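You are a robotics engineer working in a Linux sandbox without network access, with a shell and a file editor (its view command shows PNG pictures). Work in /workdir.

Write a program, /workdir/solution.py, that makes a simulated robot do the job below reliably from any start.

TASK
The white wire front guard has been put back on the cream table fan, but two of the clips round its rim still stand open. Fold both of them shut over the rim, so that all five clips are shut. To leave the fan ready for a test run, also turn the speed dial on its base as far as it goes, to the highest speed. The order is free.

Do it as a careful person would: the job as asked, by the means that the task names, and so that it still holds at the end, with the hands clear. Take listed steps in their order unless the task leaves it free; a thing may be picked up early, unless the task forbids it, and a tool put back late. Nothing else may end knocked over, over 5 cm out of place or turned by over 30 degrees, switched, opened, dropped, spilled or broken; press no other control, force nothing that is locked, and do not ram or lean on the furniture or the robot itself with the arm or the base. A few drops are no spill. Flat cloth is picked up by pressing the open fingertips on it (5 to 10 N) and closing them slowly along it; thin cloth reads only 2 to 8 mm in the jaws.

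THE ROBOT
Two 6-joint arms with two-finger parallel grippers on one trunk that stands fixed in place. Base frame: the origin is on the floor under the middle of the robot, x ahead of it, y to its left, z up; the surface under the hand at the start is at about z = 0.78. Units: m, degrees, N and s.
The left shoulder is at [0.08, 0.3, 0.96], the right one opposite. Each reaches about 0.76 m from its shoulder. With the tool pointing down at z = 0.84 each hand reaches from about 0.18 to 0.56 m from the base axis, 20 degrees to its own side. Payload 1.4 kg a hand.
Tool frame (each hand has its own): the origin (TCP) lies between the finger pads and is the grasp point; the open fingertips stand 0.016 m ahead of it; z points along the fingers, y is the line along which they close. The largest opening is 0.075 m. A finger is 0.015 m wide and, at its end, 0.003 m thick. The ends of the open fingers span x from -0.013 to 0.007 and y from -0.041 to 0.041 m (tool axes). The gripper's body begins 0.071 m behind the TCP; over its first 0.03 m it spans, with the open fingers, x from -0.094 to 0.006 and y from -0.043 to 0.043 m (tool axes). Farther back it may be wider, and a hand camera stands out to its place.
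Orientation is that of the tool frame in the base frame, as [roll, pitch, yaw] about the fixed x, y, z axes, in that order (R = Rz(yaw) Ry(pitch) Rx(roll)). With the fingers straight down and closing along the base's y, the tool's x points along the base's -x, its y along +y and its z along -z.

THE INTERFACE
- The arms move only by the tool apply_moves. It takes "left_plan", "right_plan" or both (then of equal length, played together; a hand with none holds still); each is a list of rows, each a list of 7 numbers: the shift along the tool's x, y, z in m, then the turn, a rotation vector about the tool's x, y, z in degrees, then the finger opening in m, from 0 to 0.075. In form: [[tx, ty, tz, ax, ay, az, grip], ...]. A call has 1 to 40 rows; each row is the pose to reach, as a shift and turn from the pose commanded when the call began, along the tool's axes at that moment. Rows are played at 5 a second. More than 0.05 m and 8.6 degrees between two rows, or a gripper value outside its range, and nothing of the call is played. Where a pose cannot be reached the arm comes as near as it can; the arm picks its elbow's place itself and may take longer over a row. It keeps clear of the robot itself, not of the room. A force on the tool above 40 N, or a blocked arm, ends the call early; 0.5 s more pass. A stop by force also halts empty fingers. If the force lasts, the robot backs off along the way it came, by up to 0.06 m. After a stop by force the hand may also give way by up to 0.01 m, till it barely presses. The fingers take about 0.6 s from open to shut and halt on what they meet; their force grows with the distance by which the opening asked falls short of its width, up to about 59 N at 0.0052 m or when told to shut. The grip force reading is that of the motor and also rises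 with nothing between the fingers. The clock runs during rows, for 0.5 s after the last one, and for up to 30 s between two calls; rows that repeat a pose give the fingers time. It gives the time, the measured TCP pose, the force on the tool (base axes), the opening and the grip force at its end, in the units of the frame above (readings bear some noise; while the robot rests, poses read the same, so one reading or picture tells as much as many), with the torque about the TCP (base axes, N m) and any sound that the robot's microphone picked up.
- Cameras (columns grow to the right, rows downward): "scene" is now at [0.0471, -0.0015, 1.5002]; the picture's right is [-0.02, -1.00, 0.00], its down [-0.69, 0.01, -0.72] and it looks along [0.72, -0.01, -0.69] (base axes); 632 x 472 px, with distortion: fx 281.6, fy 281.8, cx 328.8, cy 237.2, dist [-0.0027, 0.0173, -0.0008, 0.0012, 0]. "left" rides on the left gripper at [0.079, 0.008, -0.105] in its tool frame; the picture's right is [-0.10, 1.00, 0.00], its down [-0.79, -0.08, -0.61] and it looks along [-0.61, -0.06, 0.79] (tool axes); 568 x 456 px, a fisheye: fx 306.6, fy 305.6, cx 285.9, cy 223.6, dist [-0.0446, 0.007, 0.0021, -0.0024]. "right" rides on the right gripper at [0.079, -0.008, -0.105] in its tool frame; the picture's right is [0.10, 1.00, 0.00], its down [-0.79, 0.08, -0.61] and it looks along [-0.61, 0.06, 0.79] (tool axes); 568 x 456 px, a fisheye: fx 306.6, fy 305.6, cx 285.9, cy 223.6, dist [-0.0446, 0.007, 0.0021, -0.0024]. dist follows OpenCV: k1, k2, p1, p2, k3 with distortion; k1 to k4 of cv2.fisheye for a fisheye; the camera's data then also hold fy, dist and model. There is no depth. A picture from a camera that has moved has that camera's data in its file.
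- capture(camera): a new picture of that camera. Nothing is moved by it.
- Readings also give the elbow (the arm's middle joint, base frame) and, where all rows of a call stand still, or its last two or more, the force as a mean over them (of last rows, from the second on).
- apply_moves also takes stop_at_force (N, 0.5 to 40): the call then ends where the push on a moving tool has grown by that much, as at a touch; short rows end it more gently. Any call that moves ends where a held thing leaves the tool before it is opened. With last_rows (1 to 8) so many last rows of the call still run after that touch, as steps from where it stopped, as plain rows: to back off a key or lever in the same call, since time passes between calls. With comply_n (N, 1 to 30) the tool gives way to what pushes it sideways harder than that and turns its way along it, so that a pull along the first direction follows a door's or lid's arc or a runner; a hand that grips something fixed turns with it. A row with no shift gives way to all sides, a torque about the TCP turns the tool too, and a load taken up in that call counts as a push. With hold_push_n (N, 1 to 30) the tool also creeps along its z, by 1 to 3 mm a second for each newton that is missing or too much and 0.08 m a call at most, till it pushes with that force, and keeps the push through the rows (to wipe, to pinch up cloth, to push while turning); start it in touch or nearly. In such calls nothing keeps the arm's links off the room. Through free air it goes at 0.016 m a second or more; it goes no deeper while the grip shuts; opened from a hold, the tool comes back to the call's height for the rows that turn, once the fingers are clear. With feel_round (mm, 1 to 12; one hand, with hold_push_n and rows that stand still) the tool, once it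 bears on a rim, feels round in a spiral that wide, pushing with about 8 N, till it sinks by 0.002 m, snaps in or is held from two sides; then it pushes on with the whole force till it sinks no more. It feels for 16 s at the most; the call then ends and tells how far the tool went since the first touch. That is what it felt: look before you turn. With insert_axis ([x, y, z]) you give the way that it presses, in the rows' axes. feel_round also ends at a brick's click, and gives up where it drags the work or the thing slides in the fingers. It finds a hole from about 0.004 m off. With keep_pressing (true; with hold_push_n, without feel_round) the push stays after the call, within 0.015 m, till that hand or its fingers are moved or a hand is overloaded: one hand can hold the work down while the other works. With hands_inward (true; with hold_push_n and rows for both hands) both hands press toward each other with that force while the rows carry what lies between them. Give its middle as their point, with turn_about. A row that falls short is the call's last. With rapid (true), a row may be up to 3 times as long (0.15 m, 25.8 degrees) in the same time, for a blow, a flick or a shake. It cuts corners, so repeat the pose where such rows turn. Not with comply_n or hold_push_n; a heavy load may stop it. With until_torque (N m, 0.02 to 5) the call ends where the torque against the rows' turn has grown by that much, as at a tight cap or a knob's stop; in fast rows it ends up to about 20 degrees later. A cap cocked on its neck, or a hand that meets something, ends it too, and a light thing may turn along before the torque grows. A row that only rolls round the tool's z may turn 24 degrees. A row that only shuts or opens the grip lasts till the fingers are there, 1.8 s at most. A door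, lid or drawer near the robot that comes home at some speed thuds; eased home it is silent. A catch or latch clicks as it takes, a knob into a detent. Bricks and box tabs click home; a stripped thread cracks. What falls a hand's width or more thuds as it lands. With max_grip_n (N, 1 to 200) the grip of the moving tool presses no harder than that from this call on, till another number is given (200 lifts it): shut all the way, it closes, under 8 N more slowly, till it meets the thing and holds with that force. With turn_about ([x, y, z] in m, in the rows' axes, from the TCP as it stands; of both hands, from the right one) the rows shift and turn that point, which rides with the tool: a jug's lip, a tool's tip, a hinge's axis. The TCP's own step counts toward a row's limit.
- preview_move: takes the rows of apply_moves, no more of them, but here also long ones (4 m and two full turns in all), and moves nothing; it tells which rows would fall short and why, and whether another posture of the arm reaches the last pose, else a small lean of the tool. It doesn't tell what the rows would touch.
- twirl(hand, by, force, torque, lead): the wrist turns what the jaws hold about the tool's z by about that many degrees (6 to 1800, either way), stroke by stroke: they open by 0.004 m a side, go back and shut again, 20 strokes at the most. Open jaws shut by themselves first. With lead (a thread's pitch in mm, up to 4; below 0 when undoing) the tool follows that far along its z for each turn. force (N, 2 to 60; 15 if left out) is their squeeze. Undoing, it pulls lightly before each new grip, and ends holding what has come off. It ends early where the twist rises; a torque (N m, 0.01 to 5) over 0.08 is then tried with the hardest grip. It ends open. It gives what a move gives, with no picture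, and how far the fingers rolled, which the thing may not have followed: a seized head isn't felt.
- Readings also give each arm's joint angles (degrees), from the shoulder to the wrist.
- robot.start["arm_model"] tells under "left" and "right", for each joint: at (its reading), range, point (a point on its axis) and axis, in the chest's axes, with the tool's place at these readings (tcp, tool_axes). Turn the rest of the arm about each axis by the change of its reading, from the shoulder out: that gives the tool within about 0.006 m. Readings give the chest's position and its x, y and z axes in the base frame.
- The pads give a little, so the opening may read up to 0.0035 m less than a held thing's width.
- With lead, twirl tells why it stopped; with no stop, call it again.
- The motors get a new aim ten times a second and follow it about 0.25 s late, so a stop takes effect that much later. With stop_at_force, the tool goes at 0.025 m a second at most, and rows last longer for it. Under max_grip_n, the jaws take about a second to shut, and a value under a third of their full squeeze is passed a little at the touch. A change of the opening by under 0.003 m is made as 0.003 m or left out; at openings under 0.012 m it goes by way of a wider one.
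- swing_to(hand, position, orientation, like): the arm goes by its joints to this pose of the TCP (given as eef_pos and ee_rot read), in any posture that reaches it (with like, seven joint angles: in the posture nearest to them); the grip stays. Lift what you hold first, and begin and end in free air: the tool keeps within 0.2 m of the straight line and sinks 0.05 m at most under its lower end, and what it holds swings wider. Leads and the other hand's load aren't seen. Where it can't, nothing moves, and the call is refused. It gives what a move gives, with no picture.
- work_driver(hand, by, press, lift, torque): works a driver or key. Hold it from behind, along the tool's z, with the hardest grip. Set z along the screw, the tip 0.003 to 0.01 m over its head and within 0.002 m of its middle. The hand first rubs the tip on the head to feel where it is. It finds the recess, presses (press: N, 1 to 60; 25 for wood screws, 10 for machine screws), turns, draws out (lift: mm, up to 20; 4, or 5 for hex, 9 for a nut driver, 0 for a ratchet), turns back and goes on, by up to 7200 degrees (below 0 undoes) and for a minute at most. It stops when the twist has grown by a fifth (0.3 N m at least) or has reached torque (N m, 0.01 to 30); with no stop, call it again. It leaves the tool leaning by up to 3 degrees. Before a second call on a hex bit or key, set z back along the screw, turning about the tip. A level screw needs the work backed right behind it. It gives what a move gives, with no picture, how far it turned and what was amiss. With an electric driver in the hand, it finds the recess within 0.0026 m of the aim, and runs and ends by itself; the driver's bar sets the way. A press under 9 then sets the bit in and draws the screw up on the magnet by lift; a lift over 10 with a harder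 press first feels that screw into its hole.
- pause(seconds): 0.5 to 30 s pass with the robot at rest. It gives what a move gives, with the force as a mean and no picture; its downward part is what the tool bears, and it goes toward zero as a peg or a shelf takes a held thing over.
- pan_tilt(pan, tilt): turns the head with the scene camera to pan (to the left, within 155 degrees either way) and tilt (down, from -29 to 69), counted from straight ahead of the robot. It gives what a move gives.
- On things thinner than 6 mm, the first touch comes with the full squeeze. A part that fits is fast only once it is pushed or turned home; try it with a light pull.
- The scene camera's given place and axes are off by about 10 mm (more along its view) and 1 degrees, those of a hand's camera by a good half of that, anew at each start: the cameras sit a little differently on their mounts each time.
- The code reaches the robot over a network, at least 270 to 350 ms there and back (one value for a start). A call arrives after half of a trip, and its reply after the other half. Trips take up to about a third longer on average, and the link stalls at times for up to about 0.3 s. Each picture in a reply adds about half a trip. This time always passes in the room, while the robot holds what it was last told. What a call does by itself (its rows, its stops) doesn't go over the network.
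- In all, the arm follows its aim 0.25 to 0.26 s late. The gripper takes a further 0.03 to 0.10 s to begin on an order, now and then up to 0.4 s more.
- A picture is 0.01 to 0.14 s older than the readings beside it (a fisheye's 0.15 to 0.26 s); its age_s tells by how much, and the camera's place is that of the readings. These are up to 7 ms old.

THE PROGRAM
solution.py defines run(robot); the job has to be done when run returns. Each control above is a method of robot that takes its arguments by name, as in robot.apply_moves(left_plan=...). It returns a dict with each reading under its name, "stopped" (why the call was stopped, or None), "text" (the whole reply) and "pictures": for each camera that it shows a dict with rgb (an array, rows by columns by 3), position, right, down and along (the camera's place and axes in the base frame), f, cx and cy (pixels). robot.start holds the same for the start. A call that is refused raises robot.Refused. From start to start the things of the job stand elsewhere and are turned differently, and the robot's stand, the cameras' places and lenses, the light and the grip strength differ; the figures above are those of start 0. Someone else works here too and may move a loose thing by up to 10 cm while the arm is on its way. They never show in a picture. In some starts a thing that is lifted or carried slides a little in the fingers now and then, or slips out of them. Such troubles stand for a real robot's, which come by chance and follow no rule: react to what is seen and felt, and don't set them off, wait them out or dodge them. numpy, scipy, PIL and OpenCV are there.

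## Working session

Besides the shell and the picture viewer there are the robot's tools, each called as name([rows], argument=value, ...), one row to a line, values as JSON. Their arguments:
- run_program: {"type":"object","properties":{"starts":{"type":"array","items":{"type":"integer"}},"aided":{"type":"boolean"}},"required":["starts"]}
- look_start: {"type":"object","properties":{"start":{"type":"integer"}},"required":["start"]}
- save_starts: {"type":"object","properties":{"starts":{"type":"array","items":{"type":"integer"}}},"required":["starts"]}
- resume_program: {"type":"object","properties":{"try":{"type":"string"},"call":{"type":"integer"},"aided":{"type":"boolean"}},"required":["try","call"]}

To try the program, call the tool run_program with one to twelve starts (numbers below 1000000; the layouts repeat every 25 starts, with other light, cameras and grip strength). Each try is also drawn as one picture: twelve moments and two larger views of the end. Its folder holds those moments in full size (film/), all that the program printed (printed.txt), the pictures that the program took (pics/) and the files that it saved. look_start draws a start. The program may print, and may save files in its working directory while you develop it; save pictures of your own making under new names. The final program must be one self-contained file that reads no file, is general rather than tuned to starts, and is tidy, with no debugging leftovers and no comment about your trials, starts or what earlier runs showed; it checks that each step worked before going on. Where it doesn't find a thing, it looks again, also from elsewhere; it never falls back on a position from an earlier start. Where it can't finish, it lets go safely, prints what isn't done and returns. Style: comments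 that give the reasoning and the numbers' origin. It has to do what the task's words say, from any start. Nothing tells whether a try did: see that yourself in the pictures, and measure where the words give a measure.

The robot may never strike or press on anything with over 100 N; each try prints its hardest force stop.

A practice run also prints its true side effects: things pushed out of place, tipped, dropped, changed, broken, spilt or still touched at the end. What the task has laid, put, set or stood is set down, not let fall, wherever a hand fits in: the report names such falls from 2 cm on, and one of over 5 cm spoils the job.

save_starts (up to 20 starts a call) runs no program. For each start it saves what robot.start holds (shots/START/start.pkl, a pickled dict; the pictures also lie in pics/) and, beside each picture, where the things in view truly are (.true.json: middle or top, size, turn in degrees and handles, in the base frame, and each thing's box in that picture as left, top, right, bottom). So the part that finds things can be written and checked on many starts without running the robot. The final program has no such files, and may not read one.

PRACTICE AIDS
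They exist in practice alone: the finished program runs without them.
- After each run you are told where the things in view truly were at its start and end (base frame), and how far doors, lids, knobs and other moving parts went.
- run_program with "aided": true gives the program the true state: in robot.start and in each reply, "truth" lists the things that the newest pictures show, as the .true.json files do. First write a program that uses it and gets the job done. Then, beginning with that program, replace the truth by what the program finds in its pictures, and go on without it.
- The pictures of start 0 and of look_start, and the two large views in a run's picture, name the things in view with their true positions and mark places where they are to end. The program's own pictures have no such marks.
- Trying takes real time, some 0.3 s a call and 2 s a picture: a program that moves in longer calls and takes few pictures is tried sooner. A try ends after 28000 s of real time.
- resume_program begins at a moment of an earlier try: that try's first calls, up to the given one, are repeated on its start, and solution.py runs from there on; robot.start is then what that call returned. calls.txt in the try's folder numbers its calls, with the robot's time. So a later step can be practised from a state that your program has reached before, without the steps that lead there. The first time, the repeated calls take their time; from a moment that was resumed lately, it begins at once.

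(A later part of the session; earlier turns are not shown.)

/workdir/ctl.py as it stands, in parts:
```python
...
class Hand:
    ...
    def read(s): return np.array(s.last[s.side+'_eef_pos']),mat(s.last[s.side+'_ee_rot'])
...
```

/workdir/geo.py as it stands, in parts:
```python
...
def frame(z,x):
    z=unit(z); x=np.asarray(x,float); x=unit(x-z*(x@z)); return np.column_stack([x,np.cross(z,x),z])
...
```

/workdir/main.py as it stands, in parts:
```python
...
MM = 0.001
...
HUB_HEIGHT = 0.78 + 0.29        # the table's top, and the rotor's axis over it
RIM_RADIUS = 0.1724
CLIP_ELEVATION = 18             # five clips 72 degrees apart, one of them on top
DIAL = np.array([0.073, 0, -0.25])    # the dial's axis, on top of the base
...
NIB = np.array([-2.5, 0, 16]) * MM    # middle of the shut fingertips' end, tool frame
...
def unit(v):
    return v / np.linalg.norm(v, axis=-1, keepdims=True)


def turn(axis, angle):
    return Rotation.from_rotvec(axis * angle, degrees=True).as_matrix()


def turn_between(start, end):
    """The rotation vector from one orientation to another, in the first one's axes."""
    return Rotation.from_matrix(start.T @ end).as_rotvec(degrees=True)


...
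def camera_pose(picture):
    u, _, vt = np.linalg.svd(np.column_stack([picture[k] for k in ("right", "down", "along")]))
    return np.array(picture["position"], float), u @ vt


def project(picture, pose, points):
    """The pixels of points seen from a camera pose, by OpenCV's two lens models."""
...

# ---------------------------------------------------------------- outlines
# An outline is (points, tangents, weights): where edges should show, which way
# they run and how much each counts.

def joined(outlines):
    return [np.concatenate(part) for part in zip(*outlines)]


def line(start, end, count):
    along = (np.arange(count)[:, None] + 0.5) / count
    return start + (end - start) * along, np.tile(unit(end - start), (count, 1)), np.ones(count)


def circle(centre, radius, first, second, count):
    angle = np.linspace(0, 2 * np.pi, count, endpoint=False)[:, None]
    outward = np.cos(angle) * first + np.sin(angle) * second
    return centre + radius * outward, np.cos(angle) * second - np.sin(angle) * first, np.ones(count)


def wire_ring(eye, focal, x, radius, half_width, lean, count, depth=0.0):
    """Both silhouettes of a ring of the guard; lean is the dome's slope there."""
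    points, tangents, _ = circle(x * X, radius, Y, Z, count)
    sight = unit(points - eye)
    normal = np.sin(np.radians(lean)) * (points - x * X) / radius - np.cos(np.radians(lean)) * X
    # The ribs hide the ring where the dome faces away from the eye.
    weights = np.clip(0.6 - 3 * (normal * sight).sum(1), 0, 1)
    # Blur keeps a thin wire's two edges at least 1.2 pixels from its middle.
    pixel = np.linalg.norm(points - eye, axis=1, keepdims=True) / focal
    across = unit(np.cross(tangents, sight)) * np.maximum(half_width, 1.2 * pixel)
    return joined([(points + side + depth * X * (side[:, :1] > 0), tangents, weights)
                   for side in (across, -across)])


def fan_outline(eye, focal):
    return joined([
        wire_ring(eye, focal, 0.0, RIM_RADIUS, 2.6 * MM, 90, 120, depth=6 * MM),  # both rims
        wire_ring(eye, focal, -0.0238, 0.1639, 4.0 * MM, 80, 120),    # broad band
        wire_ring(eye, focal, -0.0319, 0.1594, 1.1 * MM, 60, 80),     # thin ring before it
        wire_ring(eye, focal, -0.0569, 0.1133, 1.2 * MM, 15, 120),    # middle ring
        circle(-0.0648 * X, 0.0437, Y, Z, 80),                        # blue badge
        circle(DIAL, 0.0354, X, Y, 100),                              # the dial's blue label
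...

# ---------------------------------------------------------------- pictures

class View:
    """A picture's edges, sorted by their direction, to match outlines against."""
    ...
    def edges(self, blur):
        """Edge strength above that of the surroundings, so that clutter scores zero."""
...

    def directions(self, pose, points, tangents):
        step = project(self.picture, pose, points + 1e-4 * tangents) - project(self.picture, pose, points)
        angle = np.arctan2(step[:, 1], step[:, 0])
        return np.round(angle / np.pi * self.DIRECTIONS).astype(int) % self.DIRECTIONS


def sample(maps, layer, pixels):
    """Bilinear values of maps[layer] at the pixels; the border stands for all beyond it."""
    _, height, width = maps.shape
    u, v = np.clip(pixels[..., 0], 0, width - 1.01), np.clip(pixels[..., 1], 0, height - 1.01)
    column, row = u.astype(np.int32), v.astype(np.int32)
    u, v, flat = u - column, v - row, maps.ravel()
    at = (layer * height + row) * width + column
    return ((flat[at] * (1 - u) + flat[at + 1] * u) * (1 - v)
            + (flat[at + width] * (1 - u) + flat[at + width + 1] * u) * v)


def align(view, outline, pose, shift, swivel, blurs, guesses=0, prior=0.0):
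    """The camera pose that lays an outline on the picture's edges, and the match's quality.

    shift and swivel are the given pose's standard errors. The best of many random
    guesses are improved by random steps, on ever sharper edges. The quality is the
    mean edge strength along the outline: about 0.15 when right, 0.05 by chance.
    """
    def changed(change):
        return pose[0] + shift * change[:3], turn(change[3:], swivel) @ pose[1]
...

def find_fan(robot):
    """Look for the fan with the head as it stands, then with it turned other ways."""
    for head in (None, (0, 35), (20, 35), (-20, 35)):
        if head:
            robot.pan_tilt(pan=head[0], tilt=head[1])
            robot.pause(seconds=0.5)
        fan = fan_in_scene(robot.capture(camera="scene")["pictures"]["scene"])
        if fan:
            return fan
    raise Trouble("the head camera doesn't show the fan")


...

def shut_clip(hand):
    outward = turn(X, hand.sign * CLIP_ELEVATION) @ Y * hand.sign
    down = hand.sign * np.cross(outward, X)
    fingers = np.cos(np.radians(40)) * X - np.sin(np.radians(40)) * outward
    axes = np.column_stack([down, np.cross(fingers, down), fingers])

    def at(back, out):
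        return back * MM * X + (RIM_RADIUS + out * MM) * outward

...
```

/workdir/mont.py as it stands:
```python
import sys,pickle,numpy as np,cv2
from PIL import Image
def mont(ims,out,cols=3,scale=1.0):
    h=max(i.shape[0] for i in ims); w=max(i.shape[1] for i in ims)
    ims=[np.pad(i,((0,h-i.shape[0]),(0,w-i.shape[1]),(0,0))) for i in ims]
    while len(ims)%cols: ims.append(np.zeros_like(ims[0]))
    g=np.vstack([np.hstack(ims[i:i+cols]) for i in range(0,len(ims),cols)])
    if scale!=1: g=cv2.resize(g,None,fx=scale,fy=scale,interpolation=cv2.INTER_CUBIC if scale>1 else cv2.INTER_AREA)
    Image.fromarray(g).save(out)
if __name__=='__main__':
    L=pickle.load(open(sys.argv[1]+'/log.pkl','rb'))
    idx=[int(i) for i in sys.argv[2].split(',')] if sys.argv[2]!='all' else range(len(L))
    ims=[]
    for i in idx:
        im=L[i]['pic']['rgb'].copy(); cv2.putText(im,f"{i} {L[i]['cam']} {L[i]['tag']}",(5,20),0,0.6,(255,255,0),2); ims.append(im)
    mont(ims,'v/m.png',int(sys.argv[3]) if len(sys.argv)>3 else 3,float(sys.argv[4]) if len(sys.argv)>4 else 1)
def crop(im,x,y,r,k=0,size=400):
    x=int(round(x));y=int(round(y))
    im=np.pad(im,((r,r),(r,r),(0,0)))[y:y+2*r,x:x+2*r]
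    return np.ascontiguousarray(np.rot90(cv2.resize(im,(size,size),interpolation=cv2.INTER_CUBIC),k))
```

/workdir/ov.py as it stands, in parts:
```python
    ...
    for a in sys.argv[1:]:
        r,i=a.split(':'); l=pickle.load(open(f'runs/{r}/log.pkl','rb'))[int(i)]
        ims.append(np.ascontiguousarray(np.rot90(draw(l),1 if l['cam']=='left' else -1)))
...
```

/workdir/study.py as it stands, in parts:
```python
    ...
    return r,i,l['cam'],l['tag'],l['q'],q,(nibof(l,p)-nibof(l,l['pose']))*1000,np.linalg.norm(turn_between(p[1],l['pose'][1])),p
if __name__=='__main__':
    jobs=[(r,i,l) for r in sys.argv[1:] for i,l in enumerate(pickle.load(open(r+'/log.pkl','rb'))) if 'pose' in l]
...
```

View /workdir/v/m.png

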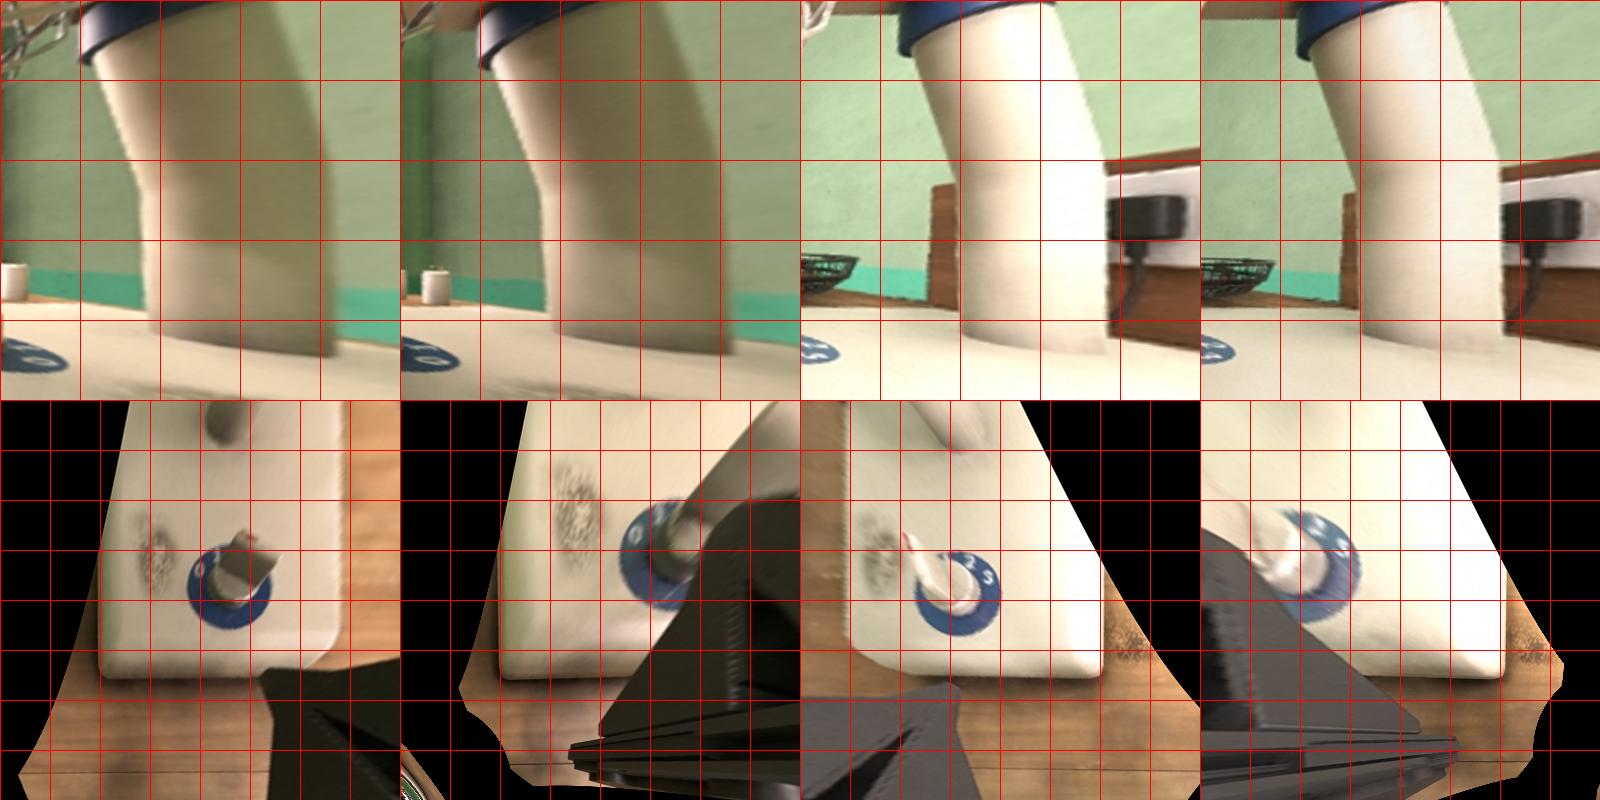

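```bash
cd /workdir && cat > fit7.py <<'EOF'
import sys,pickle,glob,time
from main import *
from scipy.optimize import minimize
np.set_printoptions(precision=4,suppress=True,linewidth=200)
def tube(eye,a,b,r,n,out=None):
    P,T,W=line(np.array(a,float),np.array(b,float),n)
    ac=unit(np.cross(T,P-eye))*r
    if out is not None: return P+ac*np.sign(ac@out)[:,None],T,W
    return joined([(P+ac,T,W),(P-ac,T,W)])
def arc(eye,c,r,n):
    P,T,W=circle(np.array(c,float),r,X,Y,n)
    return P,T,(((P-c)*(eye-P))[:,:2].sum(1)>0)*1.0
def base(eye,p):
    front,half,zl,zh,r=p
    o=[]
    for out,a,b,d in ((-X,(front+r,-0.08),(front+r,0.08),-front),(Y,(0.05,half-r),(0.25,half-r),half),(-Y,(0.05,r-half),(0.25,r-half),half)):
        low=eye@out>d
        z=zl if low else zh
        o.append(tube(eye,(*a,z),(*b,z),r,40,out+(-Z if low else Z)))
    return joined(o)
def neck(eye,p):
    x0,x1,x2,x3,r=p
    return joined([tube(eye,(x0,0,-0.245),(x1,0,-0.18),r,20),tube(eye,(x2,0,-0.16),(x3,0,-0.11),r,16)])
def collar(eye,p):
    x,r,z0,z1=p
    return joined([tube(eye,(x,0,z0),(x,0,z1),r,8),arc(eye,(x,0,z0),r,40),arc(eye,(x,0,z1),r,40)])
def disc(eye,p):
    r,z=p
    return arc(eye,DIAL+Z*z,r,50)
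def label(eye,p): return circle(DIAL+[p[0],0,p[1]],p[2],X,Y,100)
PARTS=dict(base=(base,[0.023,0.105,-0.278,-0.262,0.012]),neck=(neck,[0.218,0.216,0.21,0.19,0.02]),collar=(collar,[0.178,0.025,-0.1,-0.08]),disc=(disc,[0.02,0.0]),label=(label,[0,0,0.0354]))
def hidden(eye,P):
    s=np.array([0.1,0.18,0.18]); e=(eye-0.015*X)/s; d=(P-eye)/s
    t=np.clip(-(d@e)/(d*d).sum(1),0,1)
    return np.linalg.norm(e+t[:,None]*d,axis=1)<1
def part(name,eye,p):
    P,T,W=PARTS[name][0](eye,p); return P,T,W*~hidden(eye,P)
def sc(v,pose,o,blur):
    P,T,W=o; px=project(v.picture,pose,P)
    return sample(v.edges(blur),v.directions(pose,P,T),px)@W, sample(v.usable[None],0,px)@W
if __name__=='__main__':
    items=[]
    for r in ('014_start0','014_start2','014_start5','013_start10'):
        L=pickle.load(open(f'runs/{r}/log.pkl','rb'))
        for i in (3,4,6,8,11,12,14,16):
            v=View(L[i]['pic'],True); items.append([v,L[i]['pose']])
    par={k:np.array(v[1]) for k,v in PARTS.items()}
    for it,blur in enumerate((2,1.2,1.2,0.7,0.7)):
        for k in PARTS:
            if k=='label' and it<2: continue
            f=lambda x:-sum(sc(v,p,part(k,p[0],par[k]+x*MM),blur)[0] for v,p in items)
            n=len(par[k])
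            res=minimize(f,np.zeros(n),method='Nelder-Mead',options=dict(initial_simplex=np.vstack([np.zeros(n),np.eye(n)*blur*1.5]),maxfev=150,xatol=0.05))
            par[k]=par[k]+res.x*MM
            s=np.sum([sc(v,p,part(k,p[0],par[k]),0.7) for v,p in items],0)
            print(it,k,par[k],round(s[0]/s[1],3),flush=True)
        ol=lambda eye,f:joined([[a[:-100] for a in fan_outline(eye,f)]]+[part(k,eye,par[k]) for k in PARTS])
        qs=[]
        for x in items:
            x[1],q=align(x[0],ol,x[1],2*MM,0.6,(2,1.2,0.7),2000,0.3); qs.append(q)
        print('q',np.round(qs,2))
    pickle.dump((par,[p for v,p in items]),open('p7.pkl','wb'))
EOF
time python fit7.py
```

```text
0 base [ 0.0318  0.1021 -0.2918 -0.2647  0.0171] 0.117
0 neck [0.2126 0.2101 0.2067 0.1897 0.0208] 0.294
0 collar [ 0.1819  0.0231 -0.0984 -0.0731] 0.252
0 disc [0.018  0.0009] 0.184
q [0.21 0.18 0.19 0.2  0.22 0.22 0.22 0.28 0.22 0.19 0.19 0.22 0.21 0.2  0.19 0.25 0.21 0.2  0.2  0.23 0.22 0.22 0.22 0.28 0.21 0.19 0.19 0.21 0.22 0.2  0.2  0.22]
1 base [ 0.0301  0.1038 -0.2874 -0.2692  0.0225] 0.131
1 neck [0.2126 0.21   0.2069 0.1895 0.0209] 0.323
1 collar [ 0.182   0.0236 -0.0988 -0.0741] 0.287
1 disc [0.0185 0.0009] 0.197
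q [0.21 0.18 0.19 0.2  0.22 0.23 0.22 0.28 0.22 0.19 0.19 0.22 0.21 0.2  0.19 0.25 0.21 0.21 0.2  0.24 0.22 0.23 0.22 0.29 0.21 0.19 0.19 0.21 0.22 0.21 0.2  0.23]
2 base [ 0.0291  0.1048 -0.2849 -0.2717  0.0254] 0.132
2 neck [0.2125 0.2101 0.2071 0.1896 0.0209] 0.323
2 collar [ 0.1822  0.0236 -0.0986 -0.0741] 0.286
2 disc [0.0185 0.0009] 0.197
2 label [-0.0001 -0.0001  0.0355] 0.313
q [0.21 0.18 0.19 0.2  0.22 0.23 0.22 0.28 0.22 0.19 0.19 0.22 0.21 0.2  0.19 0.25 0.21 0.21 0.21 0.24 0.22 0.23 0.22 0.29 0.21 0.19 0.19 0.21 0.22 0.21 0.2  0.24]
3 base [ 0.0289  0.105  -0.2845 -0.272   0.0257] 0.133
3 neck [0.2123 0.21   0.2071 0.1896 0.0209] 0.323
3 collar [ 0.1821  0.0238 -0.099  -0.0747] 0.289
3 disc [0.019 0.001] 0.199
3 label [-0.0002 -0.0001  0.0356] 0.313
q [0.21 0.18 0.19 0.2  0.22 0.23 0.22 0.28 0.22 0.19 0.19 0.22 0.21 0.2  0.19 0.25 0.21 0.21 0.21 0.24 0.22 0.23 0.23 0.29 0.21 0.19 0.18 0.21 0.22 0.21 0.21 0.24]
4 base [ 0.0286  0.1052 -0.2839 -0.2725  0.0262] 0.134
4 neck [0.2123 0.21   0.2071 0.1896 0.021 ] 0.324
4 collar [ 0.1821  0.0238 -0.0991 -0.0745] 0.289
4 disc [0.019  0.0009] 0.198
4 label [-0.0003 -0.0001  0.0357] 0.313
q [0.21 0.18 0.19 0.2  0.22 0.23 0.22 0.28 0.23 0.19 0.19 0.22 0.21 0.2  0.19 0.25 0.21 0.21 0.21 0.24 0.22 0.23 0.23 0.29 0.21 0.19 0.18 0.21 0.22 0.21 0.21 0.24]
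real	1m6.011s
user	1m25.283s
sys	0m1.885s
```

```bash
cd /workdir && cat > ov7.py <<'EOF'
from fit7 import *
from mont import mont
par,poses=pickle.load(open('p7.pkl','rb'))
L=pickle.load(open('runs/014_start5/log.pkl','rb'))
ims=[]
for j,i in enumerate((3,4,6,8,11,12,14,16)):
    if j not in (0,2,4,6): continue
    pose=poses[16+j]; pic=L[i]['pic']; S=2
    im=cv2.resize(pic['rgb'],None,fx=S,fy=S,interpolation=cv2.INTER_CUBIC)
    P,T,W=joined([[a[:-100] for a in fan_outline(pose[0],300)]]+[part(k,pose[0],par[k]) for k in PARTS])
    for u,v in (project(pic,pose,P[W>0.3])+0.5)*S: cv2.circle(im,(int(u),int(v)),2,(255,0,255),-1)
    ims.append(np.ascontiguousarray(np.rot90(im,1 if L[i]['cam']=='left' else -1))[:900])
mont(ims,'v/m.png',2,0.85)
EOF
python ov7.py
```

```text
(no output)
```

View /workdir/v/m.png

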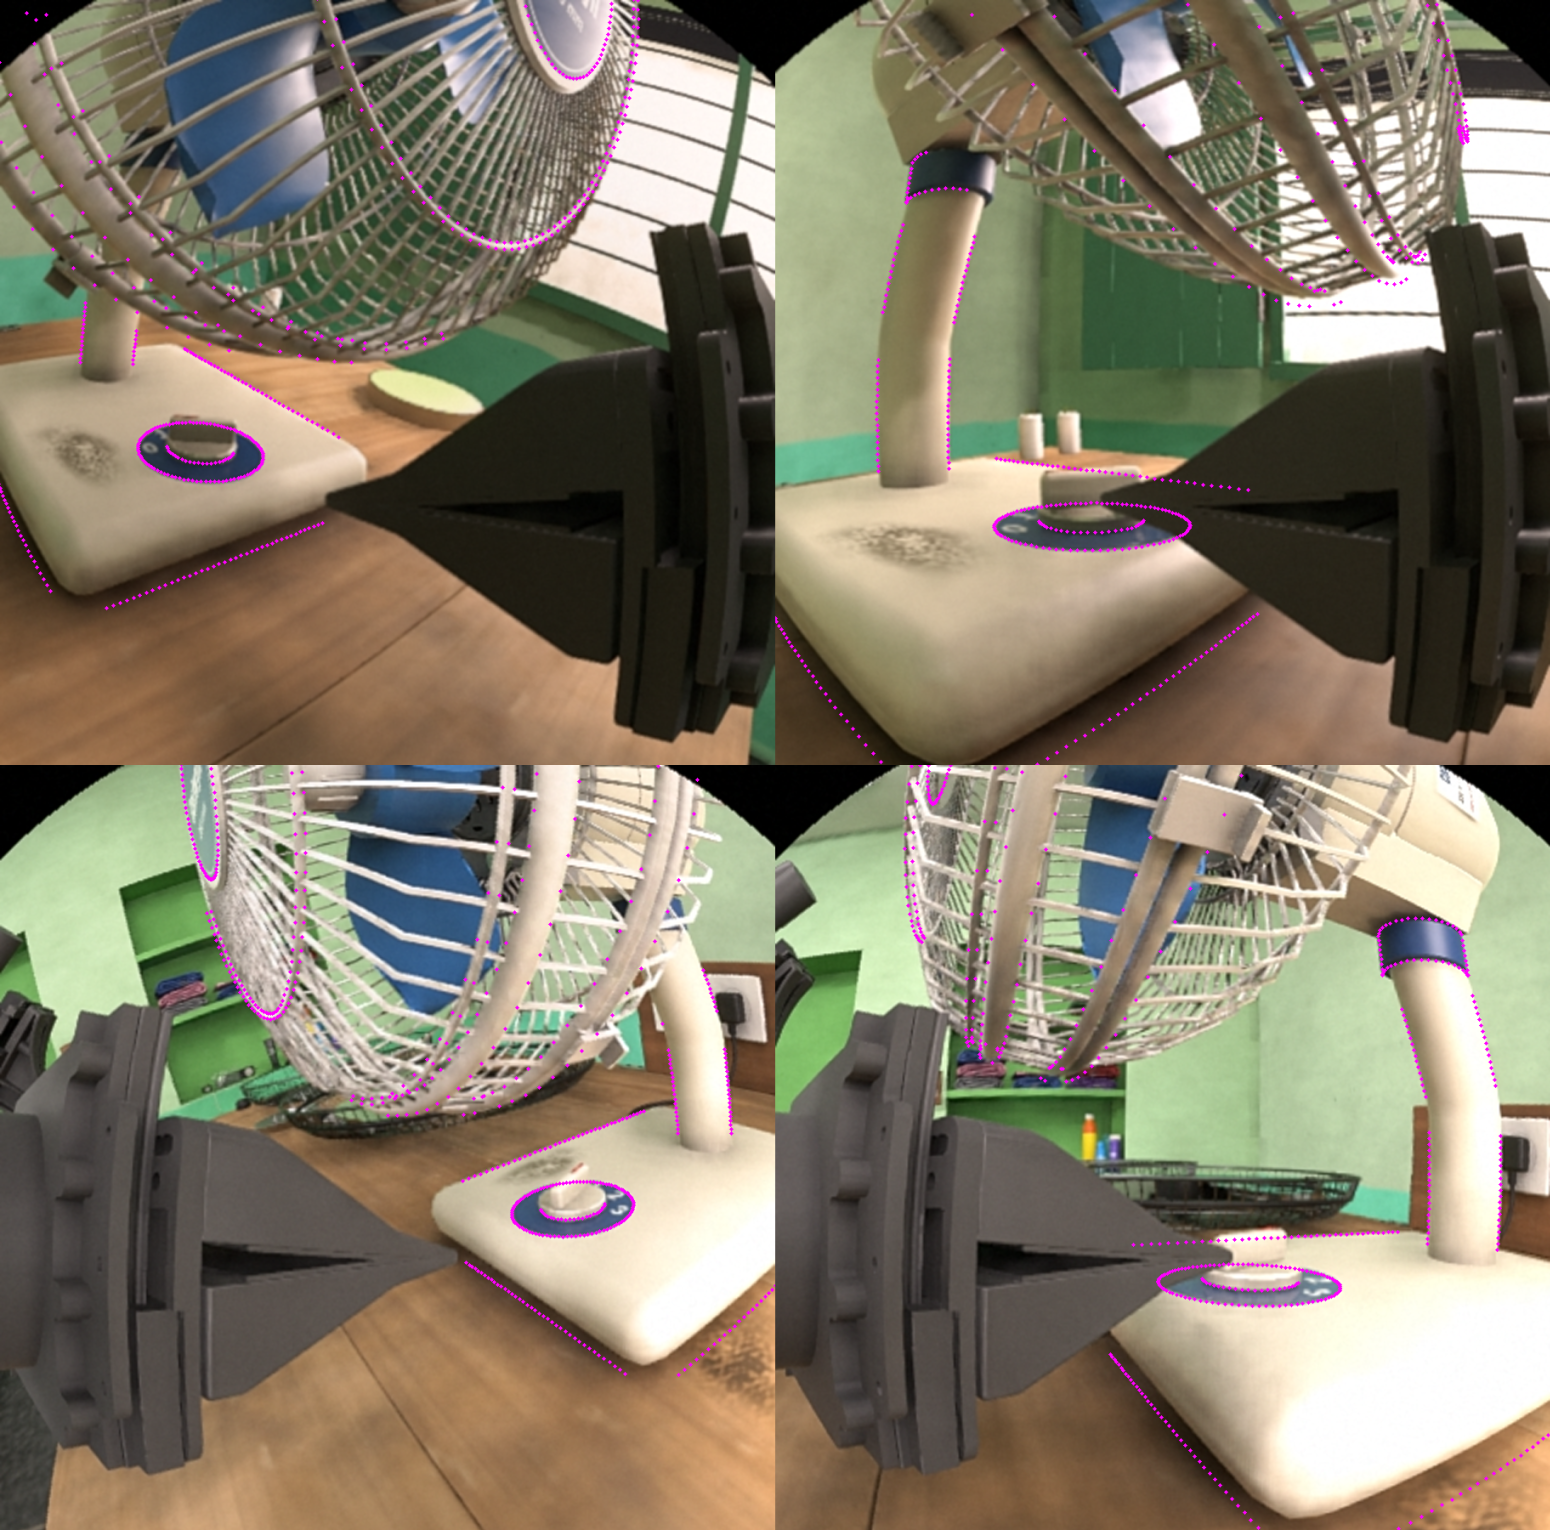

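```bash
cd /workdir && cp main.py main_v1.py && python - <<'EOF'
s=open('main.py').read()
a=s.index("# ---------------------------------------------------------------- outlines")
b=s.index("# ---------------------------------------------------------------- pictures")
new='''# ---------------------------------------------------------------- outlines
# An outline is (points, tangents, weights): where edges should show, a point
# every mm, which way they run and how much each counts.

def joined(outlines):
    return [np.concatenate(part) for part in zip(*outlines)]


def line(start, end):
    start, end = np.array(start), np.array(end)
    count = 1 + int(np.linalg.norm(end - start) / MM)
    along = (np.arange(count)[:, None] + 0.5) / count
    return start + (end - start) * along, np.tile(unit(end - start), (count, 1)), np.ones(count)


def circle(centre, radius, first, second, weight=1.0):
    angle = np.arange(0, 2 * np.pi, MM / radius)[:, None]
    outward = np.cos(angle) * first + np.sin(angle) * second
    tangents = np.cos(angle) * second - np.sin(angle) * first
    return centre + radius * outward, tangents, np.full(len(angle), weight)


def near_arc(eye, centre, radius, weight=1.0):
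    """The half of a level circle that faces the eye."""
    points, tangents, weights = circle(centre, radius, X, Y, weight)
    return points, tangents, weights * (((points - centre) * (eye - points)).sum(1) > 0)


def tube(eye, start, end, radius):
    """Both silhouettes of a straight tube."""
    points, tangents, weights = line(start, end)
    across = unit(np.cross(tangents, points - eye)) * radius
    return joined([(points + side, tangents, weights) for side in (across, -across)])


def wire_ring(eye, focal, x, radius, half_width, lean, depth=0.0):
    """Both silhouettes of a ring of the guard; lean is the dome's slope there."""
    points, tangents, _ = circle(x * X, radius, Y, Z)
    sight = unit(points - eye)
    normal = np.sin(np.radians(lean)) * (points - x * X) / radius - np.cos(np.radians(lean)) * X
    # The ribs hide the ring where the dome faces away from the eye.
    weights = 0.5 * np.clip(0.6 - 3 * (normal * sight).sum(1), 0, 1)
    # Blur keeps a thin wire's two edges at least 1.2 pixels from its middle.
    pixel = np.linalg.norm(points - eye, axis=1, keepdims=True) / focal
    across = unit(np.cross(tangents, sight)) * np.maximum(half_width, 1.2 * pixel)
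    return joined([(points + side + depth * X * (side[:, :1] > 0), tangents, weights)
                   for side in (across, -across)])


def behind_guard(eye, points):
    """Whether the line of sight passes through the ellipsoid that the guard fills."""
    size = np.array([0.09, 0.18, 0.18])
    start, way = (eye - 0.015 * X) / size, (points - eye) / size
    nearest = np.clip(-(way @ start) / (way * way).sum(1), 0, 1)
    return np.linalg.norm(start + nearest[:, None] * way, axis=1) < 1


P = dict(rim=[0.1724, 0.0026, 0.006], band=[-0.0238, 0.1639, 0.004], thin=[-0.0319, 0.1594, 0.0011], mid=[-0.0569, 0.1133],
         badge=[-0.0648, 0.0437], label=[0.0355], disc=[0.019, 0.001], neck=[0.2123, 0.21, 0.2071, 0.1896, 0.021],
         collar=[0.182, 0.0238, -0.099, -0.0745], low=[0.022, 0.103, -0.275], top=[0.1, -0.248])


def fan_parts(eye, focal, P=P):
    n, c, low, top = P["neck"], P["collar"], P["low"], P["top"]
    def edge(side):
        y, z = low[1:] if side * eye[1] > 0.1 else top
        return line((0.05, side * y, z), (0.25, side * y, z))
    return dict(
        rim=lambda: wire_ring(eye, focal, 0.0, P["rim"][0], P["rim"][1], 90, depth=P["rim"][2]),
        band=lambda: wire_ring(eye, focal, *P["band"], 80),
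        thin=lambda: wire_ring(eye, focal, *P["thin"], 60),
        mid=lambda: wire_ring(eye, focal, *P["mid"], 1.2 * MM, 15),
        badge=lambda: circle(P["badge"][0] * X, P["badge"][1], Y, Z),
        label=lambda: circle(DIAL, P["label"][0], X, Y, 3),
        disc=lambda: near_arc(eye, DIAL + P["disc"][1] * Z, P["disc"][0], 3),
        neck=lambda: joined([tube(eye, (n[0], 0, -0.245), (n[1], 0, -0.18), n[4]), tube(eye, (n[2], 0, -0.16), (n[3], 0, -0.11), n[4])]),
        collar=lambda: joined([tube(eye, (c[0], 0, c[2]), (c[0], 0, c[3]), c[1])] + [near_arc(eye, np.array([c[0], 0, z]), c[1]) for z in c[2:]]),
        low=lambda: joined([line((low[0], -0.085, low[2]), (low[0], 0.085, low[2])), edge(1), edge(-1)]),
        top=lambda: joined([edge(1), edge(-1)]))


def fan_outline(eye, focal):
    parts = fan_parts(eye, focal)
    guard = [parts[k]() for k in ("rim", "band", "thin", "mid", "badge")]
    points, tangents, weights = joined([parts[k]() for k in ("label", "disc", "neck", "collar", "low")])
    return joined(guard + [(points, tangents, weights * ~behind_guard(eye, points))])


def fingers_outline(eye, focal):
    """The open fingers as their own camera sees them, in the tool frame."""
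    corners = np.array([[-34.5, 37.7, -20], [-9, 37.7, 16], [4, 37.7, 16],
                        [4, 40.3, 16], [5, 44.6, -12.3], [6, 48.7, -25]]) * MM
    return joined([line(a * [1, side, 1], b * [1, side, 1])
                   for side in (1, -1) for a, b in zip(corners, corners[1:])])


'''
s=s[:a]+new+s[b:]
a=s.index("    def directions(self, pose, points, tangents):")
b=s.index("def sample(maps")
new='''    def spread(self, pose, outline, count):
        """So many of an outline's points, spread over the picture by weight, and their directions."""
        points, tangents, weights = outline
        pixels = project(self.picture, pose, points)
        step = project(self.picture, pose, points + 0.1 * MM * tangents) - pixels
        half = np.array(self.usable.shape[::-1]) / 2
        seen = ((points - pose[0]) @ pose[1][:, 2] > 0) & (abs(pixels - half) < half + 20).all(1)
        length = np.cumsum(weights * seen * np.linalg.norm(step, axis=1))
        chosen = np.searchsorted(length, (np.arange(count) + 0.5) / count * length[-1])
        angle = np.arctan2(step[chosen, 1], step[chosen, 0])
        return points[chosen], np.round(angle / np.pi * self.DIRECTIONS).astype(int) % self.DIRECTIONS


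'''
s=s[:a]+new+s[b:]
a=s.index("def align(view")
b=s.index("def find_fan(robot)")
new='''def align(view, outline, pose, shift, swivel, blurs, guesses):
    """The camera pose that lays an outline on the picture's edges, and the match's quality.

    shift and swivel are the given pose's standard errors. The best of many random
    guesses are improved by random steps, on ever sharper edges. The quality is the
    mean edge strength along the outline: about 0.2 when right, under 0.1 by chance.
    """
    def changed(change):
        return pose[0] + shift * change[:3], turn(change[3:], swivel) @ pose[1]

    picture, rng = view.picture, np.random.default_rng(0)
    points, layer = view.spread(pose, outline(pose[0], picture["f"]), 400)
    pixels = project(picture, pose, points).astype(np.float32)
    # The pixels are taken as linear in the change, which makes a guess cheap to try.
    slopes = np.array([(project(picture, changed(0.01 * e), points) - pixels) / 0.01 for e in np.eye(6)])
    angle = layer * np.pi / view.DIRECTIONS
    across = slopes[..., 1] * np.cos(angle) - slopes[..., 0] * np.sin(angle)
    sensitivity = across @ across.T / len(points)
    slopes = slopes.reshape(6, -1).astype(np.float32)

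    def moved(changes):
        return pixels + (changes.astype(np.float32) @ slopes).reshape(len(changes), -1, 2)

    def score(changes, blur):
        means = [sample(view.edges(blur), layer, moved(part)).mean(1)
                 for part in np.array_split(changes, 1 + len(changes) // 500)]
        # The small penalty holds still what the picture doesn't settle.
        return np.concatenate(means) * np.sqrt(blur) - PENALTY * (changes ** 2).sum(1)

    best = rng.normal(size=(guesses, 6))
    best[0] = 0
    best = best[np.argsort(-score(best, blurs[0]))[:32]]
    for blur in blurs:
        scores, rows = score(best, blur), np.arange(len(best))
        for stride in blur * np.array([0.5, 0.5, 0.35, 0.35, 0.25, 0.15, 0.1]):
            # Steps are scaled to move the outline by about `stride` pixels across itself.
            spread = np.linalg.cholesky(np.linalg.inv(sensitivity / stride ** 2 + np.eye(6) / 0.3 ** 2))
            steps = best[:, None] + rng.normal(size=(len(best), max(40, 300 // len(best)), 6)) @ spread.T
            tried = score(steps.reshape(-1, 6), blur).reshape(len(best), -1)
            better = tried.max(1) > scores
            best[better] = steps[rows, tried.argmax(1)][better]
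            scores = np.maximum(scores, tried.max(1))
        best = best[np.argsort(-scores)[:max(1, len(best) // 2)]]
    final = moved(best[:1])[0]
    visible = sample(view.usable[None], 0, final).sum()
    return changed(best[0]), sample(view.edges(blurs[-1]), layer, final).sum() / max(visible, 100)

PENALTY = 0.001


def fan_in_scene(picture):
    """The fan's origin and axes in the base frame, or None if it doesn't stand out."""
    view = View(picture)
    eye, eye_axes = camera_pose(picture)

    def scores(origins, yaw, blur):
        axes, middle = turn(Z, yaw), origins.mean(0)
        pose = axes.T @ (eye - middle), axes.T @ eye_axes
        points, layer = view.spread(pose, fan_outline(pose[0], picture["f"]), 600)
        pixels = project(picture, (eye, eye_axes), points @ axes.T + origins[:, None])
        return sample(view.edges(blur), layer, pixels).mean(1)

    def grid(middle, half_x, half_y, step):
        return middle + np.mgrid[-half_x:half_x:step, -half_y:half_y:step, 0:1].reshape(3, -1).T

    # All of the table that the arms reach, in steps of about 4 pixels.
    origins = grid(np.array([0.63, 0, HUB_HEIGHT]), 0.23, 0.35, 8 * MM)
    coarse = np.max([scores(origins, yaw, 2) for yaw in (-15, 0, 15)], axis=0)
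    peak = origins[coarse.argmax()]
    if coarse.max() < 1.4 * coarse[np.linalg.norm(origins - peak, axis=1) > 0.05].max():
        return None
    origins, yaws = grid(peak, 0.02, 0.02, 2 * MM), np.arange(-25, 26, 2.5)
    fine = np.array([scores(origins, yaw, 1.2) for yaw in yaws])
    yaw, origin = np.unravel_index(fine.argmax(), fine.shape)
    return origins[origin], turn(Z, yaws[yaw])


'''
s=s[:a]+new+s[b:]
open('main.py','w').write(s)
EOF
cat > fit8.py <<'EOF'
import sys,pickle,glob,time
import main
from main import *
from scipy.optimize import minimize
np.set_printoptions(precision=4,suppress=True,linewidth=200)
GUARD=("rim","band","thin","mid","badge")
def sc(v,pose,k,PP,blur):
    Pt,T,W=fan_parts(pose[0],306,PP)[k]()
    if k not in GUARD: W=W*~behind_guard(pose[0],Pt)
    if len(Pt)>1000: Pt,T,W=Pt[::3],T[::3],W[::3]*3
    ok=(W>0)&((Pt-pose[0])@pose[1][:,2]>0.01); Pt,T,W=Pt[ok],T[ok],W[ok]
    if not len(Pt): return 0,0,0
    px=project(v.picture,pose,Pt); st=project(v.picture,pose,Pt+1e-4*T)-px
    lay=np.round(np.arctan2(st[:,1],st[:,0])/np.pi*16).astype(int)%16
    W=W*np.linalg.norm(st,axis=1)*10
    return sample(v.edges(blur),lay,px)@W, sample(v.usable[None],0,px)@W
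items=[]
p7=pickle.load(open('p7.pkl','rb'))[1]
for r in ('014_start0','014_start2','014_start5','013_start10'):
    L=pickle.load(open(f'runs/{r}/log.pkl','rb'))
    for i in (3,4,6,8,11,12,14,16): items.append([View(L[i]['pic'],True),p7[len([x for x in items if x[2]])],1])
    c=[i for i,l in enumerate(L) if l['tag']=='shut_clip']
    for i in (c[0],c[2],c[7],c[9]): items.append([View(L[i]['pic'],True),L[i]['pose'],0])
for it,blur in enumerate((1.2,1.2,0.7,0.7,0.7)):
    for k in (('low','top') if it==0 else main.P):
        p0=np.array(main.P[k]); n=len(p0)
        def f(x):
            s=np.sum([sc(v,p,k,{**main.P,k:p0+x*MM},blur)[:2] for v,p,_ in items],0); return -s[0]/s[1]
        res=minimize(f,np.zeros(n),method='Nelder-Mead',options=dict(initial_simplex=np.vstack([np.zeros(n),np.eye(n)*blur*(1.5 if it==0 else 0.6)]),maxfev=25*n,xatol=0.03,fatol=1e-4))
        main.P[k]=p0+res.x*MM
        if it in (0,2,4): print(it,k,main.P[k],round(-res.fun,3),flush=True)
    qs=[]
    for x in items:
        x[1],q=align(x[0],fan_outline,x[1],2*MM,0.6,(1.2,0.7),500); qs.append(q)
    print('q',np.round(np.reshape(qs,(4,12)).mean(0),3))
pickle.dump((main.P,[x[1] for x in items]),open('p8.pkl','wb'))
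EOF
time python fit8.py
```

```text
0 low [ 0.0264  0.1005 -0.2799] 0.18
0 top [ 0.0893 -0.2481] 0.276
q [0.214 0.193 0.226 0.258 0.233 0.237 0.243 0.291 0.197 0.211 0.198 0.167]
q [0.219 0.204 0.239 0.27  0.237 0.24  0.249 0.299 0.197 0.216 0.197 0.171]
2 rim [0.1721 0.0023 0.0057] 0.142
2 band [-0.0238  0.164   0.004 ] 0.155
2 thin [-0.0319  0.1597  0.0012] 0.145
2 mid [-0.0569  0.1133] 0.181
2 badge [-0.0649  0.0438] 0.215
2 label [0.0358] 0.304
2 disc [0.0191 0.0012] 0.208
2 neck [0.2123 0.2096 0.2067 0.1889 0.0209] 0.325
2 collar [ 0.1817  0.0237 -0.0992 -0.0741] 0.289
2 low [ 0.0265  0.1008 -0.2797] 0.292
2 top [ 0.0904 -0.2484] 0.325
q [0.219 0.204 0.237 0.269 0.241 0.245 0.25  0.299 0.199 0.218 0.197 0.171]
q [0.22  0.203 0.238 0.272 0.241 0.245 0.25  0.301 0.198 0.216 0.197 0.171]
4 rim [0.172  0.0023 0.0056] 0.143
4 band [-0.0238  0.164   0.004 ] 0.156
4 thin [-0.0319  0.1596  0.0013] 0.143
4 mid [-0.0568  0.1131] 0.181
4 badge [-0.0649  0.0438] 0.216
4 label [0.0359] 0.307
4 disc [0.0192 0.0012] 0.209
4 neck [0.2123 0.2094 0.2063 0.1883 0.0209] 0.325
4 collar [ 0.1809  0.0237 -0.0994 -0.0753] 0.29
4 low [ 0.0264  0.101  -0.2796] 0.297
4 top [ 0.0914 -0.2489] 0.326
q [0.221 0.204 0.24  0.275 0.24  0.246 0.253 0.299 0.2   0.218 0.198 0.171]
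real	1m19.949s
user	1m40.140s
sys	0m2.248s
```

```bash
cd /workdir && python - <<'EOF'
s=open('main.py').read()
a=s.index("P = dict(rim=")
b=s.index("def fingers_outline")
new='''def guard_outline(eye, focal):
    return joined([
        wire_ring(eye, focal, 0.0, RIM_RADIUS, 2.3 * MM, 90, depth=5.6 * MM),   # both rims
        wire_ring(eye, focal, -0.0238, 0.1640, 4.0 * MM, 80),     # broad band
        wire_ring(eye, focal, -0.0319, 0.1596, 1.2 * MM, 60),     # thin ring before it
        wire_ring(eye, focal, -0.0568, 0.1131, 1.2 * MM, 15),     # middle ring
        circle(-0.0649 * X, 0.0438, Y, Z),                        # blue badge
    ])


def stand_outline(eye):
    collar = np.array([[0.1809, 0, -0.0994], [0.1809, 0, -0.0753]])
    parts = [
        # The dial's blue label and its disc count threefold, being next to the work.
        circle(DIAL, 0.0359, X, Y, weight=3),
        near_arc(eye, DIAL + 1.2 * MM * Z, 0.0192, weight=3),
        tube(eye, (0.2123, 0, -0.245), (0.2094, 0, -0.18), 0.0209),     # neck, below its bend
        tube(eye, (0.2063, 0, -0.16), (0.1883, 0, -0.11), 0.0209),      # and above it
        tube(eye, *collar, 0.0237), *[near_arc(eye, end, 0.0237) for end in collar],
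        line((0.0264, -0.085, -0.2796), (0.0264, 0.085, -0.2796)),      # the base's front
    ]
    for side in (1, -1):
        # A side of the base shows its lower edge to an eye beside it, else its upper one.
        y, z = (0.101, -0.2796) if side * eye[1] > 0.1 else (0.0914, -0.2489)
        parts.append(line((0.05, side * y, z), (0.25, side * y, z)))
    points, tangents, weights = joined(parts)
    return points, tangents, weights * ~behind_guard(eye, points)


def fan_outline(eye, focal):
    return joined([guard_outline(eye, focal), stand_outline(eye)])


'''
s=s[:a]+new+s[b:]
s=s.replace("RIM_RADIUS = 0.1724","RIM_RADIUS = 0.172")
open('main.py','w').write(s)
EOF
cat > mkref.py <<'EOF'
import sys,pickle,glob,time
import main
from main import *
import multiprocessing as mp
cv2.setNumThreads(1)
np.set_printoptions(precision=1,suppress=True,linewidth=200)
def nibof(l,pose):
    axes=pose[1]@l['mount'][1].T
    return pose[0]+axes@(NIB-l['mount'][0])
def f(a):
    r,i,l=a
    v=View(l['pic'],True)
    c=[align(v,fan_outline,l['pose'],2*MM,0.6,(2,1.2,0.7),2000),align(v,fan_outline,l['pose'],6*MM,1.5,(3,2,1.2,0.7),10000)]
    c=[align(v,fan_outline,p,2*MM,0.6,(1.2,0.7),300) for p,q in c]
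    p,q=c[int(c[1][1]>c[0][1]+0.01)]
    return r,i,l['cam'],l['tag'],c[0][1],c[1][1],(nibof(l,p)-nibof(l,l['pose']))*1000,np.linalg.norm(turn_between(p[1],l['pose'][1])),p,(nibof(l,c[0][0])-nibof(l,c[1][0]))*1000
if __name__=='__main__':
    jobs=[(r,i,l) for r in sys.argv[1:] for i,l in enumerate(pickle.load(open(r+'/log.pkl','rb'))) if 'pose' in l]
    t=time.time()
    with mp.Pool() as P: R=P.map(f,jobs)
    print(len(R),time.time()-t)
    for r,i,c,tag,q0,q,d,a,p,dd in R:
        if tag!='shut_clip' and (np.linalg.norm(d)>2.5 or np.linalg.norm(dd)>1): print(r,i,c,tag,round(q0,2),round(q,2),d,round(a,1),dd)
    print('q pct',np.percentile([max(x[4:6]) for x in R],[0,1,5,25,50]).round(3).tolist())
    pickle.dump({(x[0],x[1]):(x[8],max(x[4:6])) for x in R},open('ref.pkl','wb'))
EOF
OMP_NUM_THREADS=1 OPENBLAS_NUM_THREADS=1 python mkref.py runs/013_start* runs/014_start*
```

```text
216 126.5651502609253
runs/013_start0 2 left turn_dial 0.22 0.22 [-2.3  0.3  1.6] 0.6 [-0.2  0.2  0.2]
runs/013_start0 11 right turn_dial 0.24 0.24 [ 0.1 -0.5  1.1] 0.3 [-0.3 -1.5  1.7]
runs/013_start0 17 right turn_dial 0.25 0.24 [ 0.1 -1.8  1.8] 0.7 [-0.1  0.   0.1]
runs/013_start0 23 right turn_dial 0.23 0.23 [-0.1 -2.2  2.5] 0.8 [-0.1  0.1  0. ]
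runs/013_start10 11 right turn_dial 0.24 0.24 [-0.  -1.1  0.9] 0.4 [ 0.4  1.3 -1.4]
runs/013_start10 18 right enter 0.25 0.25 [-0.3 -2.3  1.2] 0.7 [ 0.  -0.1  0. ]
runs/013_start10 19 right enter 0.24 0.24 [-0.1 -2.4  0.9] 0.6 [-0.1  0.1 -0.1]
runs/013_start10 23 right turn_dial 0.25 0.26 [-0.2 -2.3  1.6] 0.6 [-0.  -0.1 -0. ]
runs/014_start0 2 left turn_dial 0.23 0.23 [-2.1  0.5  1.4] 0.5 [-0.3  0.9  0.6]
runs/014_start0 10 right turn_dial 0.23 0.23 [-0.7 -2.7  2.5] 0.6 [ 0.1  0.4 -0.4]
runs/014_start0 23 right turn_dial 0.24 0.24 [-0.  -1.9  2.1] 0.6 [-0.   0.3 -0.2]
runs/014_start2 2 left turn_dial 0.22 0.22 [0.2 0.6 0.4] 0.4 [ 0.5 -1.  -0.7]
runs/014_start2 4 left enter 0.2 0.2 [-0.2  1.1  0.3] 0.3 [-0.4  0.9  0.5]
runs/014_start2 10 right turn_dial 0.24 0.24 [ 0.5 -0.9  1.2] 0.6 [ 0.3  1.7 -1.9]
runs/014_start3 10 right turn_dial 0.25 0.24 [ 0.6 -2.5  2.3] 1.0 [ 0.1  0.1 -0.2]
runs/014_start3 11 right turn_dial 0.24 0.23 [ 1.  -0.   0.5] 0.8 [ 0.3  0.9 -0.8]
runs/014_start3 12 right enter 0.14 0.23 [ 7.9  4.6 -3.3] 1.1 [-7.6 -3.5  3.5]
runs/014_start3 13 right enter 0.23 0.23 [ 7.7  7.1 -2.7] 1.2 [-0.1  0.3 -0.1]
runs/014_start3 14 right enter 0.25 0.26 [ 5.2  3.6 -1.7] 1.9 [-0.2 -0.6  0.4]
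runs/014_start3 15 right enter 0.14 0.28 [ 8.8  7.2 -2.5] 1.9 [-9.4 -7.7  2.4]
runs/014_start3 16 right enter 0.12 0.28 [10.  10.  -3.3] 2.4 [-6.4 -5.6  1.5]
runs/014_start3 17 right turn_dial 0.24 0.24 [-0.3 -2.1  1.8] 0.6 [-0.2 -0.8  0.8]
runs/014_start5 10 right turn_dial 0.24 0.24 [ 0.1 -0.6  0.5] 0.2 [ 0.1  1.1 -1.2]
runs/014_start5 11 right turn_dial 0.25 0.25 [-0.7 -2.7  2.4] 0.5 [-0.  -0.2  0.4]
q pct [0.16, 0.163, 0.169, 0.203, 0.228]
```

```bash
cd /workdir && cat > rob.py <<'EOF'
import sys,pickle,glob,time
import main
from main import *
import multiprocessing as mp
cv2.setNumThreads(1)
np.set_printoptions(precision=1,suppress=True,linewidth=200)
from mkref import nibof
REF=pickle.load(open('ref.pkl','rb'))
def fine(v,p): return align(v,fan_outline,p,2*MM,0.6,(1.2,0.7),300)
CFG={
 'far':{'A':lambda v,p:fine(v,align(v,fan_outline,p,12*MM,3,(3,2,1.2),30000)[0]),
        'B':lambda v,p:fine(v,align(v,fan_outline,p,15*MM,3.5,(5,3,2,1.2),30000)[0]),
        'C':lambda v,p:fine(v,align(v,fan_outline,align(v,fan_outline,p,15*MM,3.5,(5,3,2),20000)[0],6*MM,1.5,(3,2,1.2),10000)[0])},
 'near':{'A':lambda v,p:fine(v,align(v,fan_outline,p,5*MM,1.2,(3,2,1.2),10000)[0]),
        'B':lambda v,p:fine(v,align(v,fan_outline,p,5*MM,1.2,(5,3,2,1.2),10000)[0])}}
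def f(a):
    mode,r,i,l=a
    v=View(l['pic'],True); ref,q0=REF[r,i]
    rng=np.random.default_rng(i+len(r)+hash(r[-1])%7*0+int(r.split('start')[1])*100); out=[]
    for k in range(2):
        s,w=(35*MM,7) if mode=='far' else (12*MM,2)
        p=ref[0]+unit(rng.normal(size=3))*s*rng.uniform(0.6,1),turn(unit(rng.normal(size=3)),w*rng.uniform(0.6,1))@ref[1]
        for n,c in CFG[mode].items():
            t=time.time(); p2,q=c(v,p); d=(nibof(l,p2)-nibof(l,ref))*1000
            out.append((n,l['tag'],np.linalg.norm(d),q,q0,time.time()-t))
    return out
if __name__=='__main__':
    mode=sys.argv[1]; jobs=[]
    for r in sorted(glob.glob('runs/01[34]_start*')):
        L=pickle.load(open(r+'/log.pkl','rb')); c=[i for i,l in enumerate(L) if l['tag']=='shut_clip']
        for i in ((2,9,10,17,c[0],c[7]) if mode=='far' else (4,6,8,12,14,16)): jobs.append((mode,r,i,L[i]))
    with mp.Pool() as P: R=sum(P.map(f,jobs),[])
    for n in CFG[mode]:
        for tag in sorted({x[1] for x in R}):
            S=[x for x in R if x[0]==n and x[1]==tag]; bad=[x for x in S if x[2]>4]
            print(n,tag,len(bad),'/',len(S),'med',round(np.median([x[2] for x in S]),1),'t',round(np.mean([x[5] for x in S]),2),[(round(x[2]),round(float(x[3]),2)) for x in bad])
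EOF
export OMP_NUM_THREADS=1 OPENBLAS_NUM_THREADS=1; time python rob.py far; time python rob.py near
```

```text
A shut_clip 0 / 24 med 1.2 t 0.56 []
A turn_dial 0 / 48 med 0.9 t 0.61 []
B shut_clip 0 / 24 med 1.3 t 0.54 []
B turn_dial 0 / 48 med 1.0 t 0.57 []
C shut_clip 0 / 24 med 0.6 t 0.53 []
C turn_dial 0 / 48 med 0.6 t 0.56 []
A enter 0 / 72 med 0.2 t 0.35 []
B enter 0 / 72 med 0.3 t 0.3 []
real	1m17.258s
user	2m17.159s
sys	0m1.893s

real	0m35.884s
user	1m2.250s
sys	0m1.872s
```

```bash
cd /workdir && cat > clv.py <<'EOF'
import sys,pickle,glob
from main import *
from mont import *
REF=pickle.load(open('ref.pkl','rb'))
ims=[]
for r in ('runs/014_start2','runs/014_start5'):
    L=pickle.load(open(r+'/log.pkl','rb')); c=[i for i,l in enumerate(L) if l['tag']=='shut_clip']
    for i in [c[k] for k in (0,2,4,6,7,9,11,13)]:
        l=L[i]; pose=REF[r,i][0]; sign=1 if l['cam']=='left' else -1
        out=turn(X,sign*18)@Y*sign
        u,v=project(l['pic'],pose,out*0.178)
        im=crop(l['pic']['rgb'],u,v,32,size=448); cv2.putText(im,f"{i} {l['cam']}",(5,20),0,0.6,(255,255,0),2); ims.append(im)
        if r[-1]=='2': print(i,((pose[0]-out*RIM_RADIUS)@np.array([X,out,sign*np.cross(out,X)]).T*1000).round())
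mont(ims,'v/m.png',4)
EOF
python clv.py
```

```text
18 [-264.   60.   61.]
20 [-152.  118.   83.]
22 [-125.   95.   83.]
24 [-151.  117.   83.]
25 [-259.   60.   58.]
27 [-142.  119.   82.]
29 [-116.   99.   75.]
31 [-143.  118.   84.]
```

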